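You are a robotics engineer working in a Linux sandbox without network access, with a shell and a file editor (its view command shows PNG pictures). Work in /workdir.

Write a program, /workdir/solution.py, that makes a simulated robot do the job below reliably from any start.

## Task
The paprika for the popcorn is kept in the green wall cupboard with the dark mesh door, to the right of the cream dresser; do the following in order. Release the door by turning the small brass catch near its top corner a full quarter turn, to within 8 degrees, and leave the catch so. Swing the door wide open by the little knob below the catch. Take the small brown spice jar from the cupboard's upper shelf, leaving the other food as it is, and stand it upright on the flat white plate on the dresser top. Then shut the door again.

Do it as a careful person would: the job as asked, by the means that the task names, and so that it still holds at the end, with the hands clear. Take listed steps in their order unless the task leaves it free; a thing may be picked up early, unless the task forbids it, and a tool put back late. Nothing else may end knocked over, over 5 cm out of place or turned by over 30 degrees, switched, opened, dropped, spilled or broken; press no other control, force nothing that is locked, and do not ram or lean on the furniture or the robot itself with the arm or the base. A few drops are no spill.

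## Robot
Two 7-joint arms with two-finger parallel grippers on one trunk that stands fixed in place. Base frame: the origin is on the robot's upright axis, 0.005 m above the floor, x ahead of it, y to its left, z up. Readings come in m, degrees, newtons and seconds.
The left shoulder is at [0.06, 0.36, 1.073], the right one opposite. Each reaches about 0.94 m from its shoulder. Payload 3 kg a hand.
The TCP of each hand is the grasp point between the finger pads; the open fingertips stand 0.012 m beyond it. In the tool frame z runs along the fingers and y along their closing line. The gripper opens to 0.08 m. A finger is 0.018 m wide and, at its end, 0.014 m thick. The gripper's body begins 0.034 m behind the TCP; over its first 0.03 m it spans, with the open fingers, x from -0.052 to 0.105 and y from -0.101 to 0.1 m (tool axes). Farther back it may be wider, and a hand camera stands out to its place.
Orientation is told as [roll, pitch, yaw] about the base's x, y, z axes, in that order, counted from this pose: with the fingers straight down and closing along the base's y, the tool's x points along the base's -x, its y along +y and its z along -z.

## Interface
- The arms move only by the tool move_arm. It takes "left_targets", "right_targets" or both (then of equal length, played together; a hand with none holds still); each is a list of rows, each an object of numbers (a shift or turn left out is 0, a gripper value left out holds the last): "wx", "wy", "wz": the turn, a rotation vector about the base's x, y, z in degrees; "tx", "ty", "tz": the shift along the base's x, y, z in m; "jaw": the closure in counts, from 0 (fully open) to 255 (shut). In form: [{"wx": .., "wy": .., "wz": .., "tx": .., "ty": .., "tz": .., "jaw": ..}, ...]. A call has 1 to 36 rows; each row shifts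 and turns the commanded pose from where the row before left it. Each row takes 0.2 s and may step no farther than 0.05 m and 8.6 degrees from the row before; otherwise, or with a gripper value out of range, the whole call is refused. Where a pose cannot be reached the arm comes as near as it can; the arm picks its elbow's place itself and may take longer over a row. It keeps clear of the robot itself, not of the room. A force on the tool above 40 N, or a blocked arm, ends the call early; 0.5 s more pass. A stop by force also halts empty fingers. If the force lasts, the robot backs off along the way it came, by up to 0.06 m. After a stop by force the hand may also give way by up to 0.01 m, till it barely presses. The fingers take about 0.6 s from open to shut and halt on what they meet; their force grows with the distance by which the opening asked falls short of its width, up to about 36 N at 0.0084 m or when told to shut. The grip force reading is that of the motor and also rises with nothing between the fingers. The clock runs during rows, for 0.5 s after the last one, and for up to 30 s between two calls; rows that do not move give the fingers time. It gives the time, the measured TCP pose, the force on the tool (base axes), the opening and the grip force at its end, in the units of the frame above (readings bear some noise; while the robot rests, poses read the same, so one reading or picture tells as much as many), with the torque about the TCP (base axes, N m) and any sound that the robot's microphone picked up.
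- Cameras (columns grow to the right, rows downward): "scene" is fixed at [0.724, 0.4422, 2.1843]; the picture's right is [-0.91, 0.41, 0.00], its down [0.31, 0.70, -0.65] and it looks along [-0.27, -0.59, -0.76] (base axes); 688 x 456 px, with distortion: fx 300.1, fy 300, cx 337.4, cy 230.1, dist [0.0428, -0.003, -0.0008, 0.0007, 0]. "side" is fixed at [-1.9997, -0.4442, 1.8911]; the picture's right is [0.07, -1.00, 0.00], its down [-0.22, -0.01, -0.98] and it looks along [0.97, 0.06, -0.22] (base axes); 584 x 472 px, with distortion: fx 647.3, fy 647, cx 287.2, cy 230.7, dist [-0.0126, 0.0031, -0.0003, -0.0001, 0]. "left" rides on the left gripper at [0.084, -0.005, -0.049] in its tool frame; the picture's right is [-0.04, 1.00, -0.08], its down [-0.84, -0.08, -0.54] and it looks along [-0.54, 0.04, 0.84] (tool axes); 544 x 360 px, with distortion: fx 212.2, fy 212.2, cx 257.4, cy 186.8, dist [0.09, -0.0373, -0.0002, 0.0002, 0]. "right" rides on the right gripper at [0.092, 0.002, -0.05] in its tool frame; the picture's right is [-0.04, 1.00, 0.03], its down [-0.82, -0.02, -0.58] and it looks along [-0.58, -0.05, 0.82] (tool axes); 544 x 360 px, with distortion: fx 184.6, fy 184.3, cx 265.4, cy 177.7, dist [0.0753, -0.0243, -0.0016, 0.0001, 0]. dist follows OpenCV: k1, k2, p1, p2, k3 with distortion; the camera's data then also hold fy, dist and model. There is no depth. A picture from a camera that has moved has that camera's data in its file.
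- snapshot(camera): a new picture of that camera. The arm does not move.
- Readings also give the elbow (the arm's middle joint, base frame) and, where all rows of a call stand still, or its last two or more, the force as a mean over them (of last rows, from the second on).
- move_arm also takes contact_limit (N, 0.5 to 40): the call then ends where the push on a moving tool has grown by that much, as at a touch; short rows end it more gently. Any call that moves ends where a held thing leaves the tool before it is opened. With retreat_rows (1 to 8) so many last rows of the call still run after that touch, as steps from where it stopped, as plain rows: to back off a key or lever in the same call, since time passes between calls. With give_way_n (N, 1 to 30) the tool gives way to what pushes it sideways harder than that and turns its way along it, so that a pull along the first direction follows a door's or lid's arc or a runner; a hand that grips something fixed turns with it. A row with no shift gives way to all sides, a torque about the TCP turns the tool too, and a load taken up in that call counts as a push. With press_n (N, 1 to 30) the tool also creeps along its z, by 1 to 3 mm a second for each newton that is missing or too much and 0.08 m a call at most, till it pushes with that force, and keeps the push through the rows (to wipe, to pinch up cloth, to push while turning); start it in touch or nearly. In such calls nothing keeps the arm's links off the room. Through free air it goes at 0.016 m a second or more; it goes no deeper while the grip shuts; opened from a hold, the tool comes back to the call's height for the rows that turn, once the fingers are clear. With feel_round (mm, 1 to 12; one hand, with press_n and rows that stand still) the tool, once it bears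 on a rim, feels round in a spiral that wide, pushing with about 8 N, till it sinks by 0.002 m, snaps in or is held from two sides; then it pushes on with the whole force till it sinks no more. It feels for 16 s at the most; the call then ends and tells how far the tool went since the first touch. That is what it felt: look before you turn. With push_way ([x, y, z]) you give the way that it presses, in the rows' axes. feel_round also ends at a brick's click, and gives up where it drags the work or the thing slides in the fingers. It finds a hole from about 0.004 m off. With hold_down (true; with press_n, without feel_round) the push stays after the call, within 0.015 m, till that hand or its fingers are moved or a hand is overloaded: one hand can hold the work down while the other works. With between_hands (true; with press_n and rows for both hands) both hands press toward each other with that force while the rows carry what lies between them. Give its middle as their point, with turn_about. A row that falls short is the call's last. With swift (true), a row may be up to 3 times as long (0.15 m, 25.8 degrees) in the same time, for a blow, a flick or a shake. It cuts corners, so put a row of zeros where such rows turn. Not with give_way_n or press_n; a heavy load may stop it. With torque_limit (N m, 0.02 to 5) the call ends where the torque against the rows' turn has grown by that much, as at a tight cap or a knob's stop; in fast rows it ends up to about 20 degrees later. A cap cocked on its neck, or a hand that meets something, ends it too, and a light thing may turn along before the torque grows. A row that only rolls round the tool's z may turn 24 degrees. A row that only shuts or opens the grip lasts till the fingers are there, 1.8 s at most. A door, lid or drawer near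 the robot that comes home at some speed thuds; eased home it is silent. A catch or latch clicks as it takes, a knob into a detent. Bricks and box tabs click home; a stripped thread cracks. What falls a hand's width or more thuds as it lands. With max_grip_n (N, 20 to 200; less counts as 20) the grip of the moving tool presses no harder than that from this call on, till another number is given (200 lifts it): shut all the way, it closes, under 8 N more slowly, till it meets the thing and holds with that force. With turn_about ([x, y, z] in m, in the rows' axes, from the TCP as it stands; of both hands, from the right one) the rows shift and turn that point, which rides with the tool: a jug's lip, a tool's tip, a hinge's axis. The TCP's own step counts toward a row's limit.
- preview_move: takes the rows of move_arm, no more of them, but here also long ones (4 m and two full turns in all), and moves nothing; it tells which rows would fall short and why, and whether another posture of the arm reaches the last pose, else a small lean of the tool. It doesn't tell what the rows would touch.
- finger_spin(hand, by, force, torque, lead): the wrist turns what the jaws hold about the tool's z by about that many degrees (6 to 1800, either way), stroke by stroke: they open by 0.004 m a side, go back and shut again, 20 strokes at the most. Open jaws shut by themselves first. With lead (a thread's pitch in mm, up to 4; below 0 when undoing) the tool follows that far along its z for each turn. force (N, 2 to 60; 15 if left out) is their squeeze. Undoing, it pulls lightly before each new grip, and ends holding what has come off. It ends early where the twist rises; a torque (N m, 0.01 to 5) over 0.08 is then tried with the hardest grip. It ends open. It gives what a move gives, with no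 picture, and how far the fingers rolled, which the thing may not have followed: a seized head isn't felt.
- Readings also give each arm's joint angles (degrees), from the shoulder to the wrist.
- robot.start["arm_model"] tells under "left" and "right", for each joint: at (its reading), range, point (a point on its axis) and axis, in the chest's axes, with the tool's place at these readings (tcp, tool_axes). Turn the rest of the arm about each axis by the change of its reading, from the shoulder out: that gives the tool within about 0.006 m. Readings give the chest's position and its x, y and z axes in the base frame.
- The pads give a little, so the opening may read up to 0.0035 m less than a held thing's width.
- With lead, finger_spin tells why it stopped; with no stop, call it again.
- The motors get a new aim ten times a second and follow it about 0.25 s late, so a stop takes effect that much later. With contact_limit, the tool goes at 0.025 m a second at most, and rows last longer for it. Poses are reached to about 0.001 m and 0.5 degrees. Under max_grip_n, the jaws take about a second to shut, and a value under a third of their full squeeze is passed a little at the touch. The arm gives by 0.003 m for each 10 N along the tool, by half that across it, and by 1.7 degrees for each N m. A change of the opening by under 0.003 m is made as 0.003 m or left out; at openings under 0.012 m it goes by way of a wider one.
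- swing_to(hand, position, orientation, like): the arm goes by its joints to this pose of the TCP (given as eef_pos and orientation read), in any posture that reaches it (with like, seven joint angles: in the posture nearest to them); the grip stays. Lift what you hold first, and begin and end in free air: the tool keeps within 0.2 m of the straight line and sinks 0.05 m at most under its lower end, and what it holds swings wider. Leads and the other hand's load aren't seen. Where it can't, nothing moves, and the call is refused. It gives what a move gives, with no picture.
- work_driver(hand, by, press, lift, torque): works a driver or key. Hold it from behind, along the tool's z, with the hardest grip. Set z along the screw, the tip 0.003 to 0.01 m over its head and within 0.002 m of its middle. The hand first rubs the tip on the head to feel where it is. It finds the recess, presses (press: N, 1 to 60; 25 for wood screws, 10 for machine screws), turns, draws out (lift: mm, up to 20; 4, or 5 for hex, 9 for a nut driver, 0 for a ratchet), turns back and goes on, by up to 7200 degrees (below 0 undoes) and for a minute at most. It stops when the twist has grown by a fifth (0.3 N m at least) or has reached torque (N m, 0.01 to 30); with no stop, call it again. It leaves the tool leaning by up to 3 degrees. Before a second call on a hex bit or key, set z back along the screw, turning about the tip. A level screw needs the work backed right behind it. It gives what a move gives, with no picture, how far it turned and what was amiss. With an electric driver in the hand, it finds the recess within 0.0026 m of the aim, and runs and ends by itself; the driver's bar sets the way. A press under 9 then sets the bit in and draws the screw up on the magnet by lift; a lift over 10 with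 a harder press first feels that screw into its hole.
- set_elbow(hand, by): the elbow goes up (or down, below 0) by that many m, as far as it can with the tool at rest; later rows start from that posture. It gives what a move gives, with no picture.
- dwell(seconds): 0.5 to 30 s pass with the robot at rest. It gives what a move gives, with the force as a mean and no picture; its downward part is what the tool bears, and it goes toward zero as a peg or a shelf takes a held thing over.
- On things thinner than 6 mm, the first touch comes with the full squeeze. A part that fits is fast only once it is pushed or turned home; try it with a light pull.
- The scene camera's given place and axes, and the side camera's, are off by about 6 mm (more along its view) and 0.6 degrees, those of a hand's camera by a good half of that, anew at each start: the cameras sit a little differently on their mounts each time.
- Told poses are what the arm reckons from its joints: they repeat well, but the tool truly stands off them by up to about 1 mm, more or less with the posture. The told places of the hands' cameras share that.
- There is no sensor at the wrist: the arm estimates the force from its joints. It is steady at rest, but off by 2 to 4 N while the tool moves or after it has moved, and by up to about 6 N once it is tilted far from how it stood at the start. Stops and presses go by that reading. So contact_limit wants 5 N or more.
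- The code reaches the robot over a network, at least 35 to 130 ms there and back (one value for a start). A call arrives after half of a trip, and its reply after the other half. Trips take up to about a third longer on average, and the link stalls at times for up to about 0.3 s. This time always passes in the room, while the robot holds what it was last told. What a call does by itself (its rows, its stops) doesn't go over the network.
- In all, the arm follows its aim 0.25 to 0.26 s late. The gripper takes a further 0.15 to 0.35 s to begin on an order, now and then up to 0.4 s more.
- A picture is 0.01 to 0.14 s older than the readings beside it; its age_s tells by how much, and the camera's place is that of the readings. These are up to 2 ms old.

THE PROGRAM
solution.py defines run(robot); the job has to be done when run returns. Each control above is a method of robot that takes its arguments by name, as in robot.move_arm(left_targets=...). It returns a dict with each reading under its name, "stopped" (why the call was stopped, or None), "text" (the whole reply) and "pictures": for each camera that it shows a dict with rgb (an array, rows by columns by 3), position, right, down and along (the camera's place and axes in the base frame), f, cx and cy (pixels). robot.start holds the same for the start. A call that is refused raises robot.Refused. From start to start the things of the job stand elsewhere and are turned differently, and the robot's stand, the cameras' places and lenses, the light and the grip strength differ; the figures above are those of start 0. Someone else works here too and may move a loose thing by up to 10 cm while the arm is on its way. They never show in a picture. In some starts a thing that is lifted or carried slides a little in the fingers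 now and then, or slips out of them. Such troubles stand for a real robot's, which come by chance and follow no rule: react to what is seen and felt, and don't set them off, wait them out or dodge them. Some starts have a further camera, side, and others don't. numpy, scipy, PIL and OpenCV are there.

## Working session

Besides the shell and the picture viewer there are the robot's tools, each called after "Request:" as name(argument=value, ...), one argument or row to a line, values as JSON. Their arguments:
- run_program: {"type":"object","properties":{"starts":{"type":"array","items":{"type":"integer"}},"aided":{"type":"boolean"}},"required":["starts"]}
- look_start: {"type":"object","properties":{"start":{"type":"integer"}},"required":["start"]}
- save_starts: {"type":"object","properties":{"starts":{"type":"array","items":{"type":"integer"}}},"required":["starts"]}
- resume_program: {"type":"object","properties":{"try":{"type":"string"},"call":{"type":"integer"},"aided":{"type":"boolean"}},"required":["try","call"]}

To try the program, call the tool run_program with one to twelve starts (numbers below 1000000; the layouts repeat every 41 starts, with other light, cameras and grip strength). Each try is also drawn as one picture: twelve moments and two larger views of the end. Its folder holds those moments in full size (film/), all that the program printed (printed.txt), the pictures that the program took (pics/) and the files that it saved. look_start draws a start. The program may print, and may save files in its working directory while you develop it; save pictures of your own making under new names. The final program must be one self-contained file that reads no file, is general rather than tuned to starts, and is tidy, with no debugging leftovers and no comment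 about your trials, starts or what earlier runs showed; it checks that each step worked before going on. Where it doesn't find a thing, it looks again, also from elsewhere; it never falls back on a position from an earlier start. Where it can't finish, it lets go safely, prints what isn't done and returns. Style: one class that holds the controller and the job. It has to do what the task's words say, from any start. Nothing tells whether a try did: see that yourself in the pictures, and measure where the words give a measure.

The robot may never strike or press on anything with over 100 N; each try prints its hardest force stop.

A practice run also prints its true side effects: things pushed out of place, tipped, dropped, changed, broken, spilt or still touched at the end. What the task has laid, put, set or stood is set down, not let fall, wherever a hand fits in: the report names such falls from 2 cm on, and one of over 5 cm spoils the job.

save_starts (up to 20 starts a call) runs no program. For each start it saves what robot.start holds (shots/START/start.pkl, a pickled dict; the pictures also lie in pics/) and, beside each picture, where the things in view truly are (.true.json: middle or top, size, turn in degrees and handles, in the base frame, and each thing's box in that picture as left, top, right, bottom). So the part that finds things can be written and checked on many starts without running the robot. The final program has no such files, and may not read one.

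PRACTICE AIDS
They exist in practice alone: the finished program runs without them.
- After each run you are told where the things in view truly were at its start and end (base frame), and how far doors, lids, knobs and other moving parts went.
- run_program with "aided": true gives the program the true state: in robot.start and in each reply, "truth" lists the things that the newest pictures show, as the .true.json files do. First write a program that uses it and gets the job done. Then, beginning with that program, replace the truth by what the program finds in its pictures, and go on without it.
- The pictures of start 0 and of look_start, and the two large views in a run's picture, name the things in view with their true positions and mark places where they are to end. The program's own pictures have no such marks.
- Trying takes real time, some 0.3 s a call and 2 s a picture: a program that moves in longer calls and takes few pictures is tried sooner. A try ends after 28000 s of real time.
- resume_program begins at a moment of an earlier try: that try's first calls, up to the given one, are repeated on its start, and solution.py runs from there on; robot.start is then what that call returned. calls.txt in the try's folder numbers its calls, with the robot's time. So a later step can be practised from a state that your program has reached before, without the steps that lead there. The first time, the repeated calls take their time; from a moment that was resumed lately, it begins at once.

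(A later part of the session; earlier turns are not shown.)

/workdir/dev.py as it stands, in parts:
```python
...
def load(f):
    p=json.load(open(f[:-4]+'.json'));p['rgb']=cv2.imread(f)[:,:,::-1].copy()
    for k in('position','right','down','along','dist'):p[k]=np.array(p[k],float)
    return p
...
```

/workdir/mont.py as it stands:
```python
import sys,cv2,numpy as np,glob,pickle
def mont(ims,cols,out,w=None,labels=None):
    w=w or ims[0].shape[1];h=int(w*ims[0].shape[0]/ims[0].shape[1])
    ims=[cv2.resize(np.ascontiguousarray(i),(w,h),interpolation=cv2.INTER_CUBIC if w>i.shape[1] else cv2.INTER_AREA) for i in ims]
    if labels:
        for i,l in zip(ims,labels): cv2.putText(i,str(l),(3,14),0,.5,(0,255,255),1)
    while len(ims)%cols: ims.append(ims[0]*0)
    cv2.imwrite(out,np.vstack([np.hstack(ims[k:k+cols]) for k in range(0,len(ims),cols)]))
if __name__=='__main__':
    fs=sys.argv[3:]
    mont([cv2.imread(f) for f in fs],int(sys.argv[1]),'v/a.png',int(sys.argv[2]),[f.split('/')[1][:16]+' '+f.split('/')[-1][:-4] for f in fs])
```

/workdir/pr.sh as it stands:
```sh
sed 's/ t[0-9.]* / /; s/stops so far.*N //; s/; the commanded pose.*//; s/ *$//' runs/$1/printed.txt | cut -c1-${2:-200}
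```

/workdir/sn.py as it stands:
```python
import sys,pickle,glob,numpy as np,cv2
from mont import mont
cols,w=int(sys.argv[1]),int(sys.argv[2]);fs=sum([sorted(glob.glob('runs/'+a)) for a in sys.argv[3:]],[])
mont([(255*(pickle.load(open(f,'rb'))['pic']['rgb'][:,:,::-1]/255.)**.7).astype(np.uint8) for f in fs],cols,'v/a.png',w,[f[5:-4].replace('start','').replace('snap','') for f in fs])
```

```bash
cd /workdir && sh pr.sh 017_start42 190
```

```text
  1 move_ [8] p[0.2499,-0.5297,1.3062] q[-56,-50,7,126,5,104,-50] F[0.3,-0.5,-0.5] T[-0.02,-0.11,-0.07] g0.08 [-0.0, 0.0]
  2 move_ [23] p[0.4542,-0.4267,1.3842] q[-50,-48,52,138,-84,78,-74] F[-2.1,-0.7,-8.7] T[-1.16,0.35,0.05] g0.08 [-0.0, 0.0]
spot_door 0.98
fit_cupboard 1.00 [ 0.3659 -0.808   1.2066] [-0.0004 -0.0004  0.0002 -2.2007 -0.1349  0.7391]
  4 move_ [7] p[0.4845,-0.5707,1.5007] q[-37,-38,11,123,-84,33,-93] F[-3.1,0.2,-6.9] T[-0.89,-0.13,0.06] g0.08 [-0.0, 0.0]
fit_cupboard 0.99 [ 0.3623 -0.8052  1.2085] [ 2.6408 -1.5285 -2.8106 -2.2364  1.9181  0.866 ]
  6 move_ [3,200] p[0.4843,-0.5714,1.5007] q[-37,-38,11,123,-84,33,-93] F[-2.5,0.7,-7.0] T[-0.91,-0.11,-0.01] g0.0301 [-0.0, 0.0]
find_way 2.3
  7 move_ [24] p[0.6097,-0.1443,1.3314] q[10,-18,5,128,-45,-2,-96] F[-0.4,-0.6,-2.4] T[-0.02,-0.21,-0.01] g0.0301 [-0.0, 0.0]
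  8 move_ [24] p[0.5905,0.0053,1.2523] q[48,-5,-19,125,-38,-6,-87] F[-0.3,-0.4,-1.8] T[0.03,-0.12,-0.05] g0.0301 [-0.0, 0.0]
  9 move_ [24] p[0.7781,-0.6381,1.3984] q[26,23,-58,80,-74,21,-8] F[-1.4,1.8,-5.9] T[-0.88,-0.05,-0.2] g0.0301 [-0.0, 0.0]
  10 move_ [4] p[0.7305,-0.7003,1.4967] q[24,26,-66,72,-82,27,6] F[-2,1,-8.1] T[-0.97,-0.01,-0.01] g0.0301 [-0.0, 0.0]
fit_cupboard 0.99 [ 0.3626 -0.8053  1.2084] [ 2.462  -1.568  -2.7275 -2.2272  1.6615  0.6734]
catch_angle [1.   0.93]
  12 move_ [7,12] p[0.7516,-0.7451,1.5082] q[6,34,-57,56,-67,24,-5] F[-1.6,1.9,-8.4] T[-1.1,0.03,-0.12] g0.0301 [-0.0, 0.0]
  13 move_ [3,200] p[0.7523,-0.7459,1.5038] q[7,34,-57,57,-66,24,-5] F[-3.7,-1.8,-16.9] T[-0.36,-0.06,0.28] g0.017 [0.1, 0.0]
  14 move_ [27] p[0.7624,-0.741,1.5185] q[-1,35,-46,49,-66,29,-98] F[-26.7,10.9,-33.3] T[-0.7,0.02,-0.5] g0.0124 [90.0, 0.0]
  15 move_ [3,200] p[0.7623,-0.7406,1.5188] q[-1,35,-46,48,-66,31,-98] F[-1.1,1.9,-7.5] T[-0.95,0.06,-0.2] g0.0298 [90.0, 0.0]
  16 move_ [3] p[0.7447,-0.7001,1.5103] q[14,26,-53,65,-81,30,-86] F[-2.2,1.1,-6.7] T[-0.81,0.07,-0.01] g0.0298 [90.0, 0.0]
fit_cupboard 0.99 [ 0.3622 -0.8048  1.2088] [ 1.7181 -1.6859 -3.3874 -2.1259  3.8054  1.1592]
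catch_angle [89.    0.93]
  18 move_ [3,200] p[0.745,-0.6998,1.5105] q[14,26,-53,65,-81,30,-87] F[-1.6,0.7,-6.8] T[-0.81,-0.01,-0.04] g0.0549 [90.0, 0.0]
find_way 4.0
  19 move_ [26] p[0.4865,-0.3216,1.8895] q[17,-4,-11,48,-20,21,-54] F[-0.7,0.5,-6.0] T[-0.23,-0.3,-0.27] g0.0549 [90.0, 0.0]
  20 move_ [24] p[0.4006,-0.1387,1.7862] q[-16,-25,35,68,-36,52,29] F[-0.3,1.2,-4.4] T[-0.21,-0.34,-0.39] g0.0549 [90.0, 0.0]
  21 move_ [24] p[0.7204,-0.0545,1.3357] q[-14,9,42,92,-33,31,-9] F[-0.2,0.5,-1.4] T[-0.2,-0.16,-0.27] g0.0549 [90.0, 0.0]
  22 move_ [24] p[0.619,-0.4085,1.65] q[-62,-22,43,88,-7,24,27] F[-2.3,1.6,-4.7] T[-0.45,-0.26,-0.34] g0.0549 [90.0, 0.0]
  23 move_ [22] p[0.7225,-0.5497,1.4986] q[-119,-33,82,84,-10,29,75] F[-2.7,2.4,-5.3] T[-0.78,-0.24,-0.04] g0.0549 [90.0, 0.0]
  24 set_e [-0.022380618751570044] p[0.7227,-0.5502,1.4983] q[-121,-40,78,84,6,28,66] F[-2.3,2.3,-5.7] T[-0.83,-0.31,-0.11] g0.0549 [90.0, 0.0]
  25 set_e [-0.023691095726228403] p[0.7228,-0.5502,1.4982] q[-124,-48,74,83,23,30,56] F[-1.8,1.3,-5.6] T[-0.67,-0.28,-0.04] g0.0549 [90.0, 0.0]
  26 move_ [8] p[0.7119,-0.7092,1.3486] q[-140,-53,84,89,28,30,70] F[-1.7,1.8,-4.7] T[-0.76,-0.1,-0.11] g0.0549 [90.0, 0.0]
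door_angle [-0.    0.67] 0.0
fit_cupboard 0.99 [ 0.362  -0.8052  1.2077] [ 2.3205 -1.2501 -3.1588 -3.145   2.2745  0.9848]
  28 move_ [6,12] p[0.7305,-0.7513,1.328] q[-150,-54,91,83,29,28,70] F[-1.6,1.3,-5.1] T[-0.64,-0.13,-0.01] g0.0549 [90.0, 0.0]
  29 move_ [3,200] p[0.7302,-0.7512,1.3277] q[-149,-54,91,83,29,28,70] F[-3.4,2.1,-5.4] T[-0.57,0.04,-0.27] g0.0254 [90.0, 0.0]
  30 move_ [9] p[0.6963,-0.6418,1.3276] q[-121,-38,85,107,30,11,52] F[-4.4,-0.7,-4.0] T[-0.5,-0.65,0.21] g0.0254 [90.0, 17.6]
  31 move_ [9] p[0.6305,-0.5476,1.3278] q[-74,-26,54,127,36,2,30] F[-4.5,0.8,-4.5] T[-0.31,-0.41,-0.42] g0.0254 [90.0, 35.4]
  32 move_ [9] p[0.5397,-0.4782,1.3281] q[-31,-37,20,141,55,8,0] F[-1.9,-1.4,-2.3] T[-0.34,-0.34,-0.18] g0.0254 [90.0, 53.0]
  33 move_ [9] p[0.4304,-0.4397,1.328] q[-20,-60,5,154,55,29,-12] F[-0.6,-3.4,-2.8] T[-0.04,-0.59,0.08] g0.0254 [90.0, 70.9]
  34 move_ [9] p[0.3166,-0.4356,1.3278] q[-20,-79,-14,158,42,58,-16] F[1.2,-6.9,-3.1] T[0.1,-0.26,0.08] g0.0254 [90.0, 88.5]
  35 move_ [8] p[0.2176,-0.4619,1.3281] q[-18,-85,-31,150,30,83,-21] F[3.4,-4,-1.3] T[0.21,-0.02,-0.01] g0.0254 [90.0, 104.2]
  36 move_ [3,200] p[0.2175,-0.462,1.3281] q[-18,-85,-31,150,30,83,-21] F[1.6,-0.5,-1.9] T[0.2,-0.01,-0.09] g0.0546 [90.0, 104.3]
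  37 move_ [3] p[0.174,-0.456,1.304] q[-30,-88,-34,152,32,93,-26] F[0.7,-0.7,-0.9] T[0.14,0.04,-0.02] g0.0546 [90.0, 104.3]
door_angle [103.2    0.73] 104.5
  39 move_ [3,200] p[0.1744,-0.4555,1.3035] q[-30,-88,-34,152,32,93,-26] F[1.2,-0.6,-1.0] T[-0.01,0.08,-0.05] g0.08 [90.0, 104.3]
find_way 5.1
  40 move_ [24] p[0.1483,-0.6365,1.7127] q[-19,-54,-17,96,-21,51,-104] F[-1.4,2,-6.1] T[-0.64,-0.37,-0.31] g0.08 [90.0, 104.3]
  41 move_ [24] p[0.4314,-0.1457,1.7551] q[-7,-21,31,66,-31,58,-112] F[-1.2,0,-4.8] T[-0.33,-0.45,-0.06] g0.08 [90.0, 104.3]
  42 move_ [24] p[0.4991,0.0916,1.7188] q[2,16,62,48,-26,37,-120] F[1.2,-1.3,-2.3] T[0.07,-0.13,0.15] g0.08 [90.0, 104.3]
  43 move_ [25] p[0.3962,0.0608,0.9909] q[-16,13,71,125,-23,54,-140] F[1.1,0,-0.9] T[-0.04,0,-0.05] g0.08 [90.0, 104.3]
find_way 1.9
  44 move_ [18] p[0.5434,-0.1848,1.1933] q[-37,-20,74,126,-65,78,-123] F[-2.2,1.5,-6.0] T[-0.84,-0.31,0.02] g0.08 [90.0, 104.3]
  45 set_e [-0.03481925058742141] p[0.5435,-0.1845,1.193] q[-46,-35,76,127,-53,66,-129] F[-2,2.5,-5.4] T[-0.8,-0.24,-0.18] g0.08 [90.0, 104.3]
  46 move_ [24] p[0.6739,-0.497,1.4018] q[-105,-35,86,93,-54,63,-111] F[-2.3,2,-6.6] T[-0.82,0.19,0.11] g0.08 [90.0, 104.3]
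  47 move_ [13] p[0.6313,-0.692,1.5176] q[-140,-39,90,73,-51,58,-102] F[-0.4,2.1,-7.1] T[-0.93,0.39,-0.06] g0.08 [90.0, 104.3]
  48 move_ [1] p[0.6313,-0.6924,1.5172] q[-140,-39,89,73,-51,58,-102] F[-0.7,1.9,-7.1] T[-0.92,0.51,0.1] g0.08 [90.0, 104.3]
find_way 0.8
  50 move_ [2] p[0.6224,-0.6957,1.5188] q[-138,-37,89,74,-51,59,-103] F[-1.5,0.8,-6.8] T[-0.89,0.41,0.16] g0.08 [90.0, 104.3]
  51 set_e [-0.03233319769364984] p[0.6232,-0.6957,1.5177] q[-140,-48,79,75,-34,53,-109] F[-2.2,0.3,-7.6] T[-0.96,0.46,0.2] g0.08 [90.0, 104.3]
  52 move_ [15] p[0.5092,-0.7139,1.5148] q[-115,-46,53,108,-43,19,-106] F[-0.2,1.1,-7.4] T[-0.95,0.16,-0.17] g0.08 [90.0, 104.3]
  53 move_ [1] p[0.5088,-0.7139,1.5149] q[-115,-46,53,108,-43,19,-106] F[-0.1,1.2,-7.6] T[-1,0.12,-0.2] g0.08 [90.0, 104.3]
fit_jar [ 0.0807 -0.0441  0.022   0.7731]
spot_jar [0.8  0.77]
plan_way_in 0.0231 [ 0.9665 -0.02   -0.2561]
find_way 6.1
  55 move_ [24] p[0.6523,-0.0788,1.5294] q[-55,-18,66,95,-36,8,-142] F[-0.7,0.2,-4.4] T[-0.04,-0.42,-0.15] g0.08 [90.0, 104.3]
  56 move_ [24] p[0.5177,0.07,1.6944] q[-10,3,55,70,-8,12,-117] F[0.1,-2,-3.8] T[0.16,-0.22,0.01] g0.08 [90.0, 104.3]
  57 move_ [24] p[0.5684,-0.0524,1.6475] q[-22,-13,46,83,-95,26,-102] F[-0.7,-0.8,-7.3] T[-0.31,-0.49,-0.19] g0.08 [90.0, 104.3]
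  58 move_ [28] p[0.132,-0.3469,1.948] q[-12,-35,12,56,-69,48,-95] F[-2.4,0.8,-10.2] T[-0.87,0.06,0.02] g0.08 [90.0, 104.3]
  59 move_ [24] p[0.3551,-0.1664,1.7936] q[51,-24,-8,64,-6,60,-114] F[-0.2,-1.4,-3.6] T[0.26,-0.29,0.13] g0.08 [90.0, 104.3]
  60 move_ [24] p[0.1821,0.1049,1.6789] q[94,-10,-35,75,88,83,-141] F[2.6,-3.3,-3.9] T[0.25,0.66,-0.04] g0.08 [90.0, 104.3]
  61 move_ [24] p[0.6919,-0.1917,1.3892] q[57,27,-81,77,94,103,-139] F[1,-1.4,-2.0] T[0.23,0.14,0.11] g0.08 [90.0, 104.3]
  62 move_ [21] p[0.5855,-0.6529,1.481] q[33,64,-128,70,43,83,-134] F[-1.4,2.2,-5.0] T[-0.71,-0.03,0.06] g0.08 [90.0, 104.3]
  63 set_e [-0.010012185712514828] p[0.5856,-0.6526,1.4809] q[31,66,-130,70,46,84,-135] F[-0.9,2,-4.7] T[-0.7,0.04,0.01] g0.08 [90.0, 104.3]
  64 set_e [-0.013789457424068893] p[0.5855,-0.6525,1.481] q[28,69,-134,69,52,87,-137] F[-1.7,1.5,-4.3] T[-0.61,0.05,0.15] g0.08 [90.0, 104.3]
  65 move_ [9] p[0.4769,-0.7345,1.5026] q[9,79,-140,66,31,89,-137] F[0.7,-0.5,-5.8] T[-0.62,0.68,-0.02] g0.08 [90.0, 104.3]
true jar [ 0.0803 -0.046   0.2693] [-0.0084 -0.0475  0.1062] 0
fit_jar [ 0.0804 -0.0435  0.0223  0.8185]
  67 move_ [10,10] p[0.4678,-0.7969,1.499] q[3,77,-137,62,33,86,-135] F[-0.5,-0.9,-6.1] T[-0.54,0.78,0.11] g0.08 [90.0, 104.3]
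true jar [ 0.0803 -0.046   0.2693] [-0.0131 -0.0131  0.0532] 0
fit_jar [ 0.0805 -0.045   0.0223  0.7642]
  69 set_e [-0.005958982595929193] p[0.4678,-0.7968,1.4987] q[1,78,-139,62,36,87,-136] F[-0.2,-0.3,-6.1] T[-0.57,0.6,0.1] g0.08 [90.0, 104.3]
  70 move_ [8,10] p[0.4469,-0.8417,1.4856] q[-3,76,-136,59,38,87,-139] F[-0.6,-1.1,-3.9] T[-0.26,0.55,-0.01] g0.08 [90.0, 104.3]
  71 move_ [3,200] p[0.4472,-0.8417,1.4858] q[-3,76,-136,59,38,87,-139] F[0,0,-5.0] T[-0.41,0.66,0.12] g0.0434 [90.0, 104.3]
  72 move_ [1,12] p[0.4468,-0.842,1.4997] q[-4,72,-135,54,37,89,-138] F[-0.6,-1.1,-6.6] T[-0.52,0.59,0.06] g0.0434 [90.0, 104.3]
  73 move_ [16,10] p[0.4699,-0.7483,1.5048] q[7,79,-138,63,25,89,-135] F[0.5,0.6,-7.8] T[-0.58,0.69,0.08] g0.0434 [90.0, 104.3]
  74 set_e [-0.012900580587253515] p[0.4695,-0.7481,1.5046] q[4,81,-143,63,31,91,-137] F[0.5,-0.9,-6.3] T[-0.46,0.69,-0.15] g0.0434 [90.0, 104.3]
  75 move_ [3,10] p[0.4699,-0.7337,1.5057] q[7,80,-140,64,27,91,-136] F[-0.6,-0.1,-7.0] T[-0.54,0.67,0.01] g0.0434 [90.0, 104.3]
spot_plate 0.54 [0.6957 0.1201 0.8726]
find_way 5.1
  78 move_ [24] p[0.4563,-0.2609,1.3388] q[56,83,-128,64,-3,149,-141] F[2.1,-0.5,-5.5] T[-0.27,0.79,-0.05] g0.0434 [90.0, 104.3]
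  79 move_ [8] p[0.362,-0.2573,1.4339] q[68,82,-128,84,-32,134,-157] F[0.7,-1.6,-6.4] T[-0.2,0.91,-0.09] g0.0434 [90.0, 104.3]
  80 move_ [11] p[0.3849,-0.4912,1.5013] q[69,74,-125,107,-42,87,-121] F[-0.5,-1.2,-7.9] T[-0.59,0.94,0.01] g0.0434 [90.0, 104.3]
  81 move_ [11] p[0.4962,-0.6522,1.2507] q[69,58,-106,122,-28,58,-94] F[-1.2,-0.3,-7.9] T[-0.81,0.33,0.06] g0.0434 [90.0, 104.3]
  82 set_e [0.10266179511159446] p[0.4957,-0.6527,1.2513] q[80,28,-104,118,-57,76,-76] F[-1.2,-0.5,-7.5] T[-0.84,0.48,0.1] g0.0434 [90.0, 104.3]
  83 move_ [23] p[0.4705,-0.3932,0.8749] q[93,18,-87,156,-117,26,-1] F[-1.7,1.2,-4.3] T[-0.44,-0.38,-0.09] g0.0434 [90.0, 104.3]
  84 move_ [5] p[0.3864,-0.2908,0.8292] q[107,13,-87,163,-123,21,-2] F[0.1,1.4,-3.1] T[-0.3,-0.24,-0.12] g0.0434 [90.0, 104.3]
  85 set_e [-0.007118892000704809] p[0.3869,-0.2913,0.8293] q[107,15,-86,163,-124,19,1] F[-0.6,0.3,-3.5] T[-0.2,-0.18,-0.16] g0.0434 [90.0, 104.3]
  86 move_ [1] p[0.3927,-0.2855,0.8306] q[106,13,-84,162,-127,21,2] F[-1.6,0.7,-3.0] T[-0.24,-0.43,-0.11] g0.0434 [90.0, 104.3]
  87 set_e [-0.017143064133915416] p[0.3925,-0.2856,0.8305] q[107,22,-82,160,-132,15,13] F[-1.8,0.8,-3.5] T[-0.21,-0.44,-0.13] g0.0434 [90.0, 104.3]
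  88 move_ [14] p[0.4119,-0.0524,0.8933] q[121,16,-76,145,-146,16,9] F[0,-0.4,-1.6] T[-0.14,-0.01,-0.03] g0.0434 [90.0, 104.3]
  89 move_ [24] p[0.6851,-0.0264,1.0643] q[81,32,-62,102,-130,2,-7] F[-1.8,0.1,-3.3] T[-0.15,-0.41,-0.24] g0.0434 [90.0, 104.3]
  90 move_ [14] p[0.6945,0.1192,1.012] q[84,58,-66,85,-106,3,-19] F[0,0.1,-3.2] T[-0.09,-0.28,-0.1] g0.0434 [90.0, 104.3]
find_way 0.5
  91 move_ [4] p[0.7158,0.0993,0.9889] q[77,57,-59,82,-119,3,-8] F[-0.4,0,-4.5] T[-0.12,-0.38,-0.14] g0.0434 [90.0, 104.3]
  92 set_e [-0.045867797767008556] p[0.7162,0.0989,0.989] q[81,67,-70,74,-132,-6,18] F[-0.5,0,-3.2] T[-0.01,-0.35,-0.15] g0.0434 [90.0, 104.3]
  93 move_ [5] p[0.694,0.1202,1.0125] q[86,73,-80,74,-126,-11,19] F[-1.6,-0.3,-5.2] T[0.07,-0.58,-0.17] g0.0434 [90.0, 104.3]
spot_plate 0.42 None
spot_plate 0.51 [0.6947 0.1131 0.8747]
true jar [ 0.4154  0.8931 -0.2167] [-0.02    0.0001  0.0085] 3
fit_held_jar 0.68 foot [-0.0149 -0.0085  0.0083] swing 8
  97 move_ [2] p[0.6941,0.117,0.9903] q[87,74,-78,76,-126,-8,18] F[-1.2,-0.4,-4.5] T[-0.05,-0.4,-0.1] g0.0434 [90.0, 104.3]
  98 move_ [3,8] p[0.6936,0.1173,0.9704] q[87,76,-78,75,-128,-8,23] F[-0.9,0.7,-4.1] T[0.06,-0.33,-0.14] g0.0434 [90.0, 104.3]
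spot_plate 0.49 [0.697  0.1117 0.8698]
  101 move_ [36,5] p[0.6942,0.1174,0.9367] q[86,80,-78,75,-124,-6,23] F[-1.1,0.3,-2.6] T[-0.03,-0.26,0.02] g0.0434 [90.0, 104.3] stopped in row 36 (right hand): the force on the tool changed
spot_plate 0.54 [0.6957 0.1126 0.8687]
  104 move_ [3,200] p[0.6942,0.1174,0.9367] q[86,80,-78,75,-124,-6,23] F[-1.1,0.4,-2.9] T[-0.01,-0.27,0.01] g0.08 [90.0, 104.3]
  105 move_ [9] p[0.6275,0.1043,0.9852] q[100,68,-77,93,-133,-2,22] F[-0.4,0.9,-3.3] T[0.03,-0.36,-0.29] g0.08 [90.0, 104.3]
fit_jar [0.4155 0.8906 0.022  0.7354]
spot_jar [0.55 0.74]
  107 move_ [3,200] p[0.6274,0.1046,0.9852] q[100,68,-77,93,-133,-2,22] F[-0.4,0.9,-3.2] T[0.03,-0.36,-0.29] g0.08 [90.0, 104.3]
  108 move_ [3,200] p[0.6274,0.1046,0.9852] q[100,68,-77,93,-133,-2,22] F[-0.4,0.9,-3.2] T[0.03,-0.35,-0.29] g0.0549 [90.0, 104.3]
find_way 3.5
  109 move_ [25] p[0.7176,0.011,1.3531] q[84,32,-64,77,-47,48,5] F[-1,2.8,-6.3] T[-0.5,-0.5,-0.48] g0.0549 [90.0, 104.3]
  110 move_ [24] p[0.2614,0.0638,1.589] q[61,4,-24,51,66,115,-15] F[3.4,-3.9,-1.9] T[0.39,0.32,-0.03] g0.0549 [90.0, 104.3]
  111 move_ [24] p[-0.0014,-0.1144,1.7337] q[54,-30,-2,66,71,104,-47] F[2.6,-2.7,-0.8] T[0.14,0.32,-0.02] g0.0549 [90.0, 104.3]
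  112 move_ [24] p[0.0579,-0.3176,1.6514] q[18,-72,-9,99,38,89,-66] F[0.9,-1.2,-1.7] T[0.14,-0.04,0.05] g0.0549 [90.0, 104.3]
  113 move_ [23] p[0.1943,-0.4982,1.3513] q[-19,-80,-36,143,32,89,-18] F[-0.5,-1.3,-2.2] T[0.14,-0.18,0.06] g0.0549 [90.0, 104.3]
door_angle [104.     0.85] 104.5
  115 move_ [7,12] p[0.218,-0.4621,1.328] q[-22,-83,-32,151,36,84,-18] F[0,-1.4,-0.9] T[0.06,-0.18,0.03] g0.0549 [90.0, 104.3]
  116 move_ [3,200] p[0.2178,-0.4619,1.3283] q[-22,-83,-32,151,36,84,-18] F[-0.5,-0.6,0.4] T[0.11,-0.15,0.06] g0.0254 [90.0, 104.3]
  117 move_ [9] p[0.329,-0.4346,1.3281] q[-24,-77,-11,158,51,57,-15] F[-0.2,-1.9,-2.8] T[-0.07,-0.48,-0.1] g0.0254 [90.0, 86.6]
  118 move_ [9] p[0.4439,-0.4422,1.3279] q[-23,-58,8,153,67,28,-14] F[-1,-0.6,-3.3] T[-0.27,-0.3,-0.35] g0.0254 [90.0, 68.8]
  119 move_ [9] p[0.5509,-0.4843,1.3278] q[-31,-34,22,138,70,4,-7] F[-1.4,2.6,-2.8] T[-0.3,0,-0.52] g0.0254 [90.0, 51.1]
  120 move_ [8] p[0.6305,-0.5468,1.3274] q[-72,-24,55,126,51,-2,22] F[-1,3.1,-3.1] T[-0.28,-0.05,-0.36] g0.0254 [90.0, 35.5]
  121 move_ [8] p[0.6908,-0.6301,1.3269] q[-118,-38,85,110,43,6,47] F[-1.2,3.3,-4.8] T[-0.34,-0.21,-0.44] g0.0254 [90.0, 19.7]
  122 move_ [8] p[0.7262,-0.7265,1.3268] q[-144,-56,88,90,42,21,66] F[-2.3,1.4,-8.7] T[-0.36,-0.08,-0.2] g0.0254 [90.0, 4.0]
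  123 move_ [12,15] p[0.7309,-0.7524,1.3267] q[-149,-60,87,84,41,25,71] F[-4.3,4.2,-6.4] T[-0.74,-0.25,-0.19] g0.0254 [90.0, -0.0] heard: click stopped in row 12 (right hand): the force on t
  124 move_ [3,200] p[0.7307,-0.7525,1.3277] q[-149,-60,87,84,41,25,71] F[-2.2,2.8,-4.6] T[-0.74,-0.19,-0.05] g0.0542 [90.0, -0.0]
  125 move_ [3] p[0.71,-0.7101,1.3426] q[-140,-59,82,92,40,26,71] F[-1.5,1.3,-6.6] T[-0.8,-0.23,-0.05] g0.0542 [90.0, -0.0]
door_angle [0.2  0.71] 0.0
find_way 0.8
  127 move_ [36] p[0.6598,-0.6228,1.4441] q[-124,-60,68,101,-24,22,-32] F[-0.7,1.2,-7.9] T[-1.08,0.08,-0.05] g0.0542 [90.0, -0.0]
  128 move_ [12] p[0.6411,-0.6029,1.4592] q[-119,-61,63,105,-46,18,-66] F[-1.1,0.6,-8.3] T[-0.96,0.13,0.01] g0.0542 [90.0, -0.0]
  129 move_ [4] p[0.6342,-0.6005,1.4585] q[-118,-61,62,107,-55,16,-78] F[-1.6,1.4,-8.9] T[-0.92,-0.1,-0.07] g0.0542 [90.0, -0.0]
  130 set_e [0.03163027425571219] p[0.6339,-0.6004,1.4584] q[-113,-52,64,105,-69,23,-71] F[-2.5,1.4,-7.7] T[-1.01,0.15,0.04] g0.0542 [90.0, -0.0]
  131 move_ [1] p[0.634,-0.5998,1.4621] q[-114,-53,64,105,-70,22,-71] F[-1.1,2.2,-7.3] T[-0.81,0.13,-0.07] g0.0542 [90.0, -0.0]
  132 move_ [1] p[0.6341,-0.5998,1.4619] q[-114,-53,64,105,-70,22,-71] F[-0.9,2.2,-7.3] T[-0.81,0.13,-0.08] g0.0542 [90.0, -0.0]
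catch_angle [90.    0.88]
door_angle [-0.6   0.51] 0.0
cpu 30.023735462
```

View /workdir/runs/017_start42/film.png

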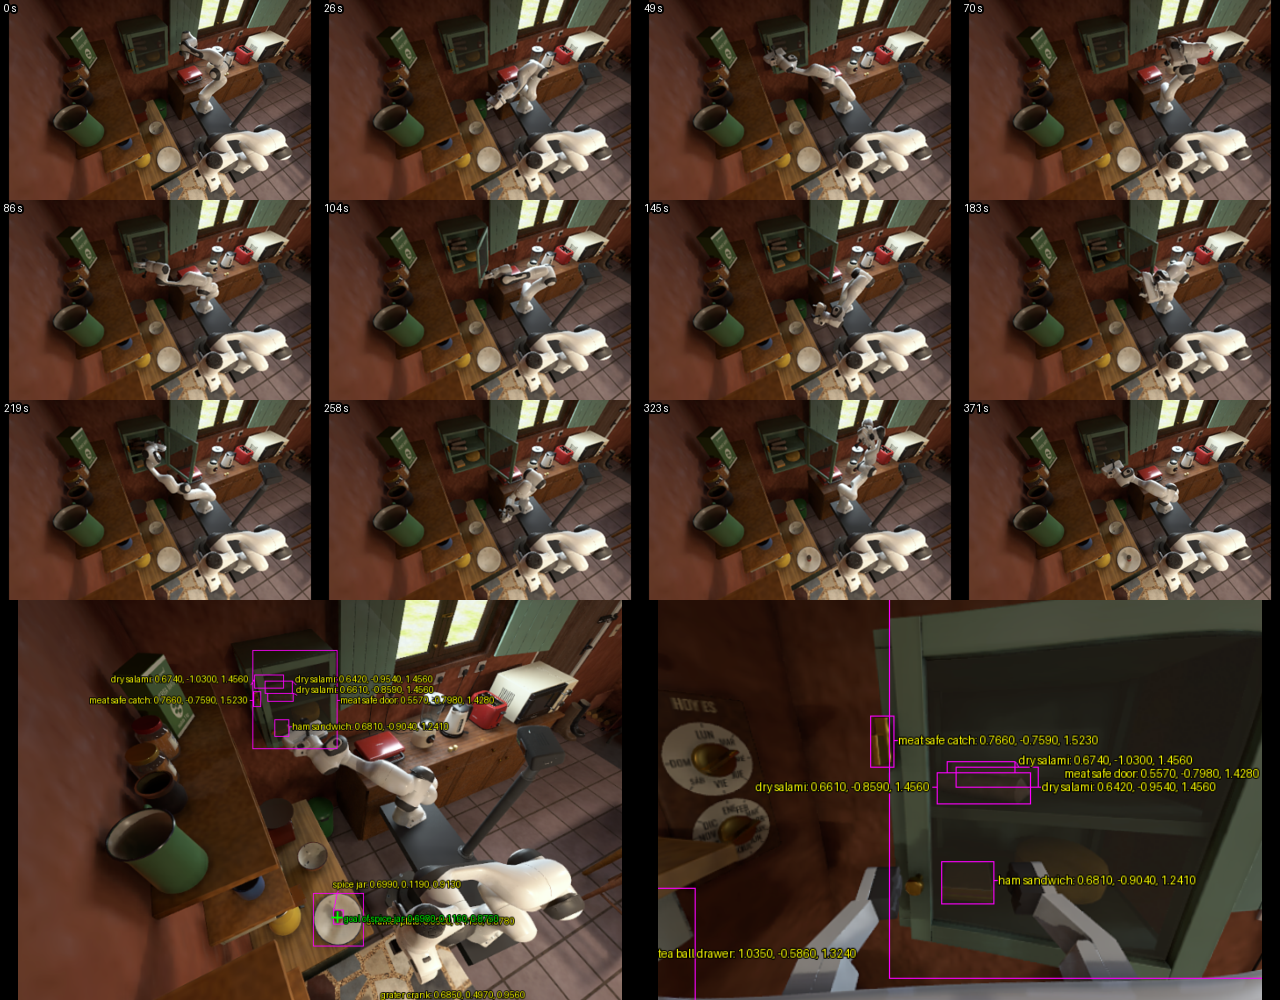

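```bash
cd /workdir && for s in 5 8; do sh pr.sh 017_start$s 170 | awk '/catch_angle/{n++} n==1' | head -7; sh pr.sh 017_start$s 150 | grep -v '^  [0-9]' | tr '\n' ';' | sed 's/  */ /g'; echo; done; for r in runs/01[45]_*; do echo $r; sh pr.sh ${r#runs/} 170 | grep -m3 -E 'g0\.0(0|1)' | cut -c1-150; done
```

```text
catch_angle [-1.   0.9]
  10 move_ [7,12] p[0.6931,-0.7564,1.4919] q[-46,28,43,57,-107,77,-11] F[1,2.9,-1.5] T[0.04,0.09,-0.06] g0.0304 [-0.0, 0.0]
  11 move_ [3,200] p[0.6929,-0.7565,1.4915] q[-46,28,43,57,-107,77,-12] F[0.5,3,-1.2] T[0.11,0.23,-0.03] g0.008 [-0.0, 0.0]
  12 move_ [27] p[0.7065,-0.755,1.5046] q[-38,34,39,44,-108,77,-108] F[-10,4.7,-11.7] T[-0.19,-0.49,0.2] g0.0083 [90.0, 0.0]
  13 move_ [3,200] p[0.7065,-0.7551,1.5047] q[-38,34,39,45,-107,76,-108] F[-0.6,1.6,-1.5] T[-0.17,0.02,0.14] g0.0299 [90.0, 0.0]
  14 move_ [3] p[0.7048,-0.7059,1.506] q[-37,28,39,54,-105,81,-105] F[-0.1,2.2,-1.4] T[0.04,0.04,0.05] g0.0299 [90.0, 0.0]
fit_cupboard 0.96 [ 0.3025 -0.8071  1.1918] [ 1.3908  2.4675  4.3634  0.0556 -1.7333  0.8512]
spot_door 0.97;fit_cupboard 0.99 [ 0.3033 -0.8021 1.1946] [-0.0001 -0.0002 0.0001 -0.2763 -0.1586 0.8901];fit_cupboard 0.98 [ 0.3053 -0.8067 1.1944] [-0.6494 -0.2962 3.5387 -0.4647 -3.2341 0.2024];find_way 1.1;fit_cupboard 0.97 [ 0.3025 -0.807 1.1918] [ 1.5248 2.4965 4.3741 0.0069 -2.0527 0.7593];catch_angle [-1. 0.9];fit_cupboard 0.96 [ 0.3025 -0.8071 1.1918] [ 1.3908 2.4675 4.3634 0.0556 -1.7333 0.8512];catch_angle [91. 0.75];find_way 2.5;find_way 0.1;find_way 0.2;door_angle [-0.2 0.8] 0.0;fit_cupboard 0.96 [ 0.3024 -0.808 1.1911] [ 1.7469 2.7867 4.7911 -0.4991 -3.0681 0.8777];door_angle [103. 0.65] 104.5;find_way 3.4;fit_jar [ 0.1613 -0.1331 0.0222 0.7496];spot_jar [0.77 0.75];plan_way_in 0.0227 [ 0.8952 -0.02 -0.4451];find_way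 6.8;true jar [ 0.1614 -0.1318 0.2689] [0.0663 0.0903 0.1588] 0;fit_jar [ 0.1622 -0.1297 0.022 0.8044];plan_way_in 0.0228 [ 0.8915 -0.02 -0.4526];find_way 0.0;true jar [ 0.1614 -0.1318 0.2689] [0.0183 0.0226 0.0442] 0;fit_jar [ 0.1623 -0.1316 0.022 0.7742];spot_plate 0.40 None;spot_plate 0.66 [0.6323 0.0309 0.8541];find_way 1.4;spot_plate 0.49 [0.6317 0.0359 0.8581];true jar [ 0.3836 0.8158 -0.2061] [-0.0094 0.0003 0.0099] 0;fit_held_jar 0.65 foot [-0.0011 0.0011 -0.0004] swing 2;spot_plate 0.55 [0.6331 0.0343 0.8553];spot_plate 0.62 [0.633 0.0346 0.8562];fit_jar [0.3844 0.8163 0.022 0.7548];spot_jar [0.58 0.75];find_way 6.6;door_angle [105.2 0.89] 104.5;door_angle [0.8 0.78] 0.0;find_way 0.6;catch_angle [76. 0.71];door_angle [0.6 0.75] 0.0;cpu 25.680921584;;
catch_angle [-1.    0.91]
  13 move_ [6,12] p[0.7235,-0.6936,1.5082] q[-34,83,145,56,143,91,-48] F[-1,3.2,1.6] T[-0.35,0.35,0.71] g0.0298 [-0.0, 0.0]
  14 move_ [3,200] p[0.7237,-0.6937,1.5079] q[-33,83,145,56,143,91,-48] F[-0.5,2.8,1.8] T[-0.18,0.4,0.75] g0.0083 [-0.0, 0.0]
  15 move_ [27] p[0.7366,-0.693,1.5209] q[-30,72,136,39,151,88,-133] F[-5.9,5.3,-5.8] T[-0.02,-0.16,0.28] g0.0085 [90.0, 0.0]
  16 move_ [3,200] p[0.7365,-0.693,1.5209] q[-30,72,136,39,151,88,-132] F[-0.2,2.5,1.5] T[-0.34,0.35,0.31] g0.0304 [90.0, 0.0]
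  17 move_ [3] p[0.7324,-0.6444,1.52] q[-32,77,136,53,150,96,-137] F[-0.9,2.2,0.3] T[-0.41,0.29,0.55] g0.0304 [90.0, 0.0]
fit_cupboard 0.97 [ 0.333  -0.7409  1.2086] [ 1.9441  1.323  -6.3612 -1.3956  1.6331 -2.8162]
spot_door 0.96;fit_cupboard 0.99 [ 0.3352 -0.7475 1.2089] [-0.0002 -0.0003 0.0002 -1.1406 0.3643 -2.0584];fit_cupboard 0.99 [ 0.3341 -0.7409 1.209 ] [ 1.1711 0.5907 -6.4513 -1.7856 0.5746 -2.7081];find_way 2.2;fit_cupboard 0.98 [ 0.333 -0.7412 1.2083] [ 2.2279 1.361 -6.2258 -1.7359 0.7231 -2.7602];catch_angle [-1. 0.91];fit_cupboard 0.97 [ 0.333 -0.7409 1.2086] [ 1.9441 1.323 -6.3612 -1.3956 1.6331 -2.8162];catch_angle [90. 0.81];find_way 2.0;door_angle [-0.6 0.74] 0.0;fit_cupboard 0.95 [ 0.3323 -0.7409 1.2095] [ 2.5238 0.322 -6.9693 -2.0535 2.5291 -2.5311];door_angle [104.6 0.89] 104.7;find_way 2.8;find_way 0.6;fit_jar [ 0.0825 -0.1091 0.0213 0.7568];spot_jar [0.73 0.76];plan_way_in 0.0179 [ 0.9436 -0.02 -0.3304];find_way 7.8;find_way 0.2;true jar [ 0.0824 -0.1094 0.2675] [ 0.0103 -0.0837 0.1533] 0;fit_jar [ 0.0834 -0.108 0.0215 0.7723];true jar [ 0.0824 -0.1094 0.2675] [-0.0009 -0.0182 0.0461] 0;fit_jar [ 0.0832 -0.1102 0.0212 0.7327];spot_plate 0.49 [0.6896 0.1203 0.872 ];find_way 1.5;spot_plate 0.41 None;spot_plate 0.51 [0.6906 0.124 0.8735];true jar [ 0.4005 0.8429 -0.2075] [-0.0122 -0.0011 0.0042] 0;fit_held_jar 0.54 foot [-0.0029 0.0004 0.0022] swing 1;spot_plate 0.53 [0.6865 0.1179 0.8705];spot_plate 0.54 [0.6879 0.1196 0.8705];fit_jar [0.402 0.842 0.0213 0.6759];spot_jar [0.47 0.68];find_way 5.5;door_angle [105.4 0.9] 104.7;door_angle [0.6 0.79] 0.0;find_way 0.7;catch_angle [72. 0.68];door_angle [2.2 0.56] 0.0;Not done: end with the hand clear, the door shut and the catch turned (the door or its catch has moved).;cpu 27.580160404;;
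runs/014_start0
  13 move_ [3,200] p[0.5595,-0.8131,1.4951] q[-77,8,52,81,-95,68,-4] F[0,0.6,-1.0] T[0.21,0.08,-0.12] g0.0078 [-0.0, 0.0]
  14 move_ [27] p[0.5727,-0.8137,1.5086] q[-71,12,51,75,-97,72,-98] F[-5.4,2.1,-6.2] T[0.1,-0.63,-0.11] g0.0081 [90.0, 0.0]
runs/014_start2
  12 move_ [3,200] p[0.6676,-0.6905,1.4973] q[-2,12,-16,72,-84,68,-7] F[-3.4,-0.1,4.1] T[0.27,-0.22,0.34] g0.0079 [0.0, 0.0]
  13 move_ [27] p[0.681,-0.6894,1.511] q[-3,17,-15,64,-82,69,-102] F[-7.5,0.9,-2.5] T[0.43,-0.67,0.41] g0.0083 [90.0, 0.0]
runs/015_start1
  17 move_ [3,200] p[0.751,-0.7461,1.5039] q[9,36,-63,58,-60,22,-8] F[-1,1.2,-8.9] T[0.26,0.51,-0.33] g0.0166 [0.1, 0.0]
  18 move_ [27] p[0.7614,-0.7412,1.5188] q[1,36,-50,49,-62,28,-99] F[-19.4,10.9,-20.0] T[-0.14,0.73,-0.74] g0.012 [90.0, 0.0]
runs/015_start13
  17 move_ [3,200] p[0.7659,-0.7201,1.504] q[10,34,-59,57,-64,24,-6] F[2.5,1.8,-5.9] T[0.71,0.21,-0.37] g0.0168 [0.1, 0.0]
  18 move_ [27] p[0.7761,-0.7148,1.5194] q[1,36,-47,48,-64,29,-98] F[-16.7,11.1,-18.9] T[0.6,0.48,-0.68] g0.0124 [90.0, 0.0]
runs/015_start19
  13 move_ [3,200] p[0.6499,-0.8013,1.5062] q[-55,29,51,57,-110,79,-13] F[0.9,-1.7,2.0] T[-0.21,0.07,-0.22] g0.0079 [-0.0, 0.0]
  14 move_ [27] p[0.6639,-0.8017,1.5201] q[-45,34,44,44,-110,78,-109] F[-5.3,-0.4,-0.7] T[-0.14,-0.67,0.1] g0.0083 [90.0, 0.0]
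runs/015_start3
  12 move_ [3,200] p[0.7012,-0.7942,1.4977] q[-44,28,32,54,-104,62,-10] F[4.9,-5.5,0.1] T[0.53,-0.15,-0.31] g0.009 [0.0, 0.0]
  13 move_ [27] p[0.7148,-0.7931,1.5107] q[-35,36,24,40,-102,63,-107] F[1.2,1.7,-3.1] T[0.22,-0.68,-0.9] g0.0093 [90.0, 0.0]
runs/015_start4
  13 move_ [3,200] p[0.6147,-0.8612,1.4927] q[-60,28,48,59,-108,74,-11] F[-1.2,-5.4,3.9] T[0.36,-0.25,0.35] g0.0078 [0.0, 0.0]
  14 move_ [27] p[0.6286,-0.8623,1.5068] q[-52,33,45,48,-109,75,-108] F[-7.5,-3.8,-0.9] T[0.24,-0.67,0.51] g0.0086 [90.0, 0.0]
runs/015_start6
  18 move_ [3,200] p[0.5768,-0.8112,1.4924] q[-75,16,60,76,-103,79,-6] F[1.7,-0.2,-0.3] T[0.61,0.46,-0.14] g0.008 [-0.0, 0.0]
  19 move_ [27] p[0.5909,-0.813,1.5065] q[-67,20,56,69,-105,81,-100] F[-4.4,1.4,-7.4] T[0.06,-0.63,-0.02] g0.008 [90.0, 0.0]
runs/015_start7
  12 move_ [3,200] p[0.7285,-0.673,1.5058] q[-39,27,42,57,-108,77,-12] F[1,1.9,4.0] T[0.29,0.3,0.0] g0.0083 [0.0, 0.0]
  13 move_ [27] p[0.7413,-0.6716,1.5187] q[-28,33,33,44,-106,77,-107] F[-6,1.9,-5.3] T[0.12,-0.33,-0.39] g0.0086 [90.0, 0.0]
runs/015_start9
  16 move_ [3,200] p[0.7496,-0.6861,1.4912] q[21,64,-106,55,14,44,-38] F[5,0.6,2.9] T[0.8,0.37,-0.3] g0.0081 [0.0, 0.0]
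  17 move_ [27] p[0.7636,-0.6841,1.5052] q[12,55,-89,38,-5,52,-122] F[11.9,0.1,6.8] T[0.62,-0.47,-0.97] g0.0087 [90.0, 0.0]
```

```bash
cd /workdir && python sn.py 2 544 'runs/017_start42/snap*C.pkl' 'runs/017_start8/snap*C.pkl' && cat sn.py && python - <<'E'
import pickle,glob
d=pickle.load(open(sorted(glob.glob('/workdir/runs/017_start42/snap*C.pkl'))[0],'rb'))
for t in d['truth']:
    if 'catch' in t['name']: print(t)
E
```

```text
Traceback (most recent call last):
  File "/workdir/sn.py", line 4, in <module>
    mont([(255*(pickle.load(open(f,'rb'))['pic']['rgb'][:,:,::-1]/255.)**.7).astype(np.uint8) for f in fs],cols,'v/a.png',w,[f[5:-4].replace('start','').replace('snap','') for f in fs])
    ~~~~^^^^^^^^^^^^^^^^^^^^^^^^^^^^^^^^^^^^^^^^^^^^^^^^^^^^^^^^^^^^^^^^^^^^^^^^^^^^^^^^^^^^^^^^^^^^^^^^^^^^^^^^^^^^^^^^^^^^^^^^^^^^^^^^^^^^^^^^^^^^^^^^^^^^^^^^^^^^^^^^^^^^^^^^^^^^^^^^^
  File "/workdir/mont.py", line 3, in mont
    w=w or ims[0].shape[1];h=int(w*ims[0].shape[0]/ims[0].shape[1])
                                   ~~~^^^
IndexError: list index out of range
```

View /workdir/v/a.png

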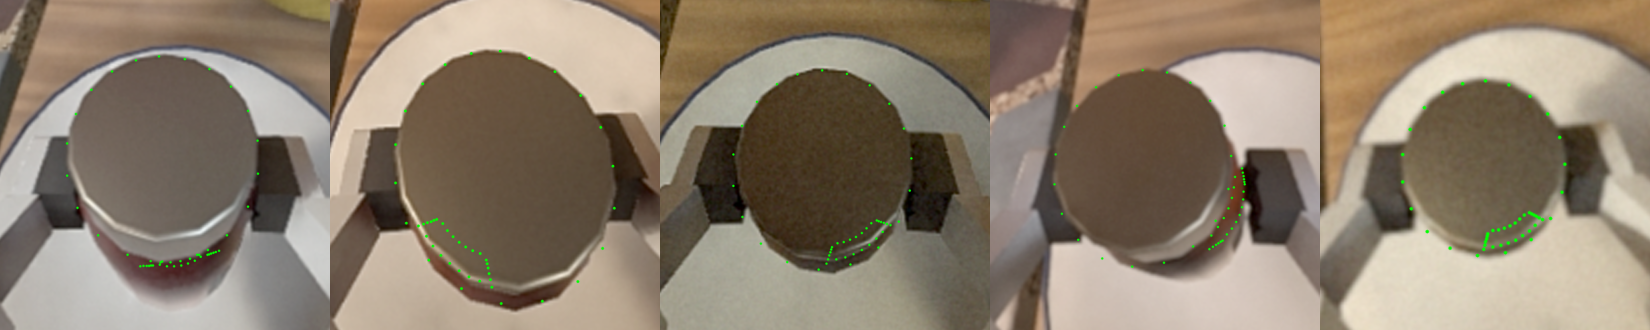

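```bash
cd /workdir && ls runs/017_start42 runs/017_start42/* | head -60; cat sn.py; cat off.py
```

```text
runs/017_start42/calls.txt
runs/017_start42/film.png
runs/017_start42/printed.txt
runs/017_start42/snap00V.pkl
runs/017_start42/snap01V.pkl
runs/017_start42/snap02C.pkl
runs/017_start42/snap03C.pkl
runs/017_start42/snap04A.pkl
runs/017_start42/snap05A.pkl
runs/017_start42/snap06S.pkl
runs/017_start42/snap07S.pkl
runs/017_start42/snap08J.pkl
runs/017_start42/snap09J.pkl
runs/017_start42/snap10P.pkl
runs/017_start42/snap11P.pkl
runs/017_start42/snap12P.pkl
runs/017_start42/snap13P.pkl
runs/017_start42/snap14H.pkl
runs/017_start42/snap15P.pkl
runs/017_start42/snap16P.pkl
runs/017_start42/snap17P.pkl
runs/017_start42/snap18P.pkl
runs/017_start42/snap19E.pkl
runs/017_start42/snap20A.pkl
runs/017_start42/snap21A.pkl
runs/017_start42/snap22W.pkl
runs/017_start42/solution.py

runs/017_start42:
calls.txt
film
film.png
pics
printed.txt
snap00V.pkl
snap01V.pkl
snap02C.pkl
snap03C.pkl
snap04A.pkl
snap05A.pkl
snap06S.pkl
snap07S.pkl
snap08J.pkl
snap09J.pkl
snap10P.pkl
snap11P.pkl
snap12P.pkl
snap13P.pkl
snap14H.pkl
snap15P.pkl
snap16P.pkl
snap17P.pkl
snap18P.pkl
snap19E.pkl
snap20A.pkl
snap21A.pkl
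snap22W.pkl
solution.py

runs/017_start42/film:
import sys,pickle,glob,numpy as np,cv2
from mont import mont
cols,w=int(sys.argv[1]),int(sys.argv[2]);fs=sum([sorted(glob.glob('runs/'+a)) for a in sys.argv[3:]],[])
mont([(255*(pickle.load(open(f,'rb'))['pic']['rgb'][:,:,::-1]/255.)**.7).astype(np.uint8) for f in fs],cols,'v/a.png',w,[f[5:-4].replace('start','').replace('snap','') for f in fs])
import solution as M, numpy as np, pickle, glob, time, sys, re
from solution import *
from dev import cup
class Replay:
    def __init__(s,i): s.start=pickle.load(open(f'shots/{i%41}/start.pkl','rb'))
    def snapshot(s,camera): return dict(pictures={camera:s.pic})
def job(run):
    i=int(run.split('start')[1].strip('/'));j=M.PaprikaJob(Replay(i));j.true=cup(i%41);j.run_=run;return j
def files(j,tags): return sorted(glob.glob(f'{j.run_}/snap*[{tags}].pkl'))
def view(j,f,hand='right'):
    d=pickle.load(open(f,'rb'));j.robot.pic=d['pic'];j.reading=d['s'];j.aim=j.pose();v=j.look(hand);v['truth']=d['truth'];v['file']=f;return v
def locate(j,fs):
    vs=[view(j,f) for f in fs];p,sc=j.spot_door(vs[0]);j.hinge,j.axes,j.mount=p[:3],turn('z',p[3]),np.zeros(6);j.sc=sc
    j.fit_cupboard(vs[:1]);return j.fit_cupboard(vs)
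def err(j):
    h,C=j.true;return np.r_[(j.hinge-h)@C*1000,(j.to_base(CATCH)-h-C@CATCH)@C*1000].round(1)
import os
def ready(run):
    j=job(run);f=run+'/cal.npy'
    if not os.path.exists(f):
        locate(j,files(j,'V')+files(j,'A')[:2]+files(j,'C'));np.save(f,np.r_[j.hinge,j.axes.ravel(),j.mount])
    x=np.load(f);j.hinge,j.axes,j.mount=x[:3],x[3:12].reshape(3,3),x[12:];return j
def thing(v,name): return next((t for t in v['truth'] or [] if t['name']==name),None)
def gam(v,sc=1): return cv2.resize((255*(v['rgb'][:,:,::-1]/255.)**.65).astype(np.uint8),None,fx=sc,fy=sc,interpolation=cv2.INTER_CUBIC)
```

```bash
cd /workdir && python sn.py 3 544 '017_start42/snap*C.pkl' '017_start42/snap*W.pkl' '017_start8/snap03C.pkl' '017_start[58]/snap*W.pkl' && python - <<'E'
import pickle,glob
d=pickle.load(open(sorted(glob.glob('/workdir/runs/017_start42/snap*C.pkl'))[0],'rb'))
for t in d['truth']:
    if 'catch' in t['name']: print(t)
E
```

```text
{'name': 'meat safe catch', 'centre': [0.75, -0.761, 1.508], 'handles': [[0.758, -0.75, 1.508]], 'moves': 'turns', 'axis': [-0.09, 1.0, 0.0], 'pivot': [0.768, -0.791, 1.508], 'now': -0.0, 'shut_open': [0.0, 90.0]}
```

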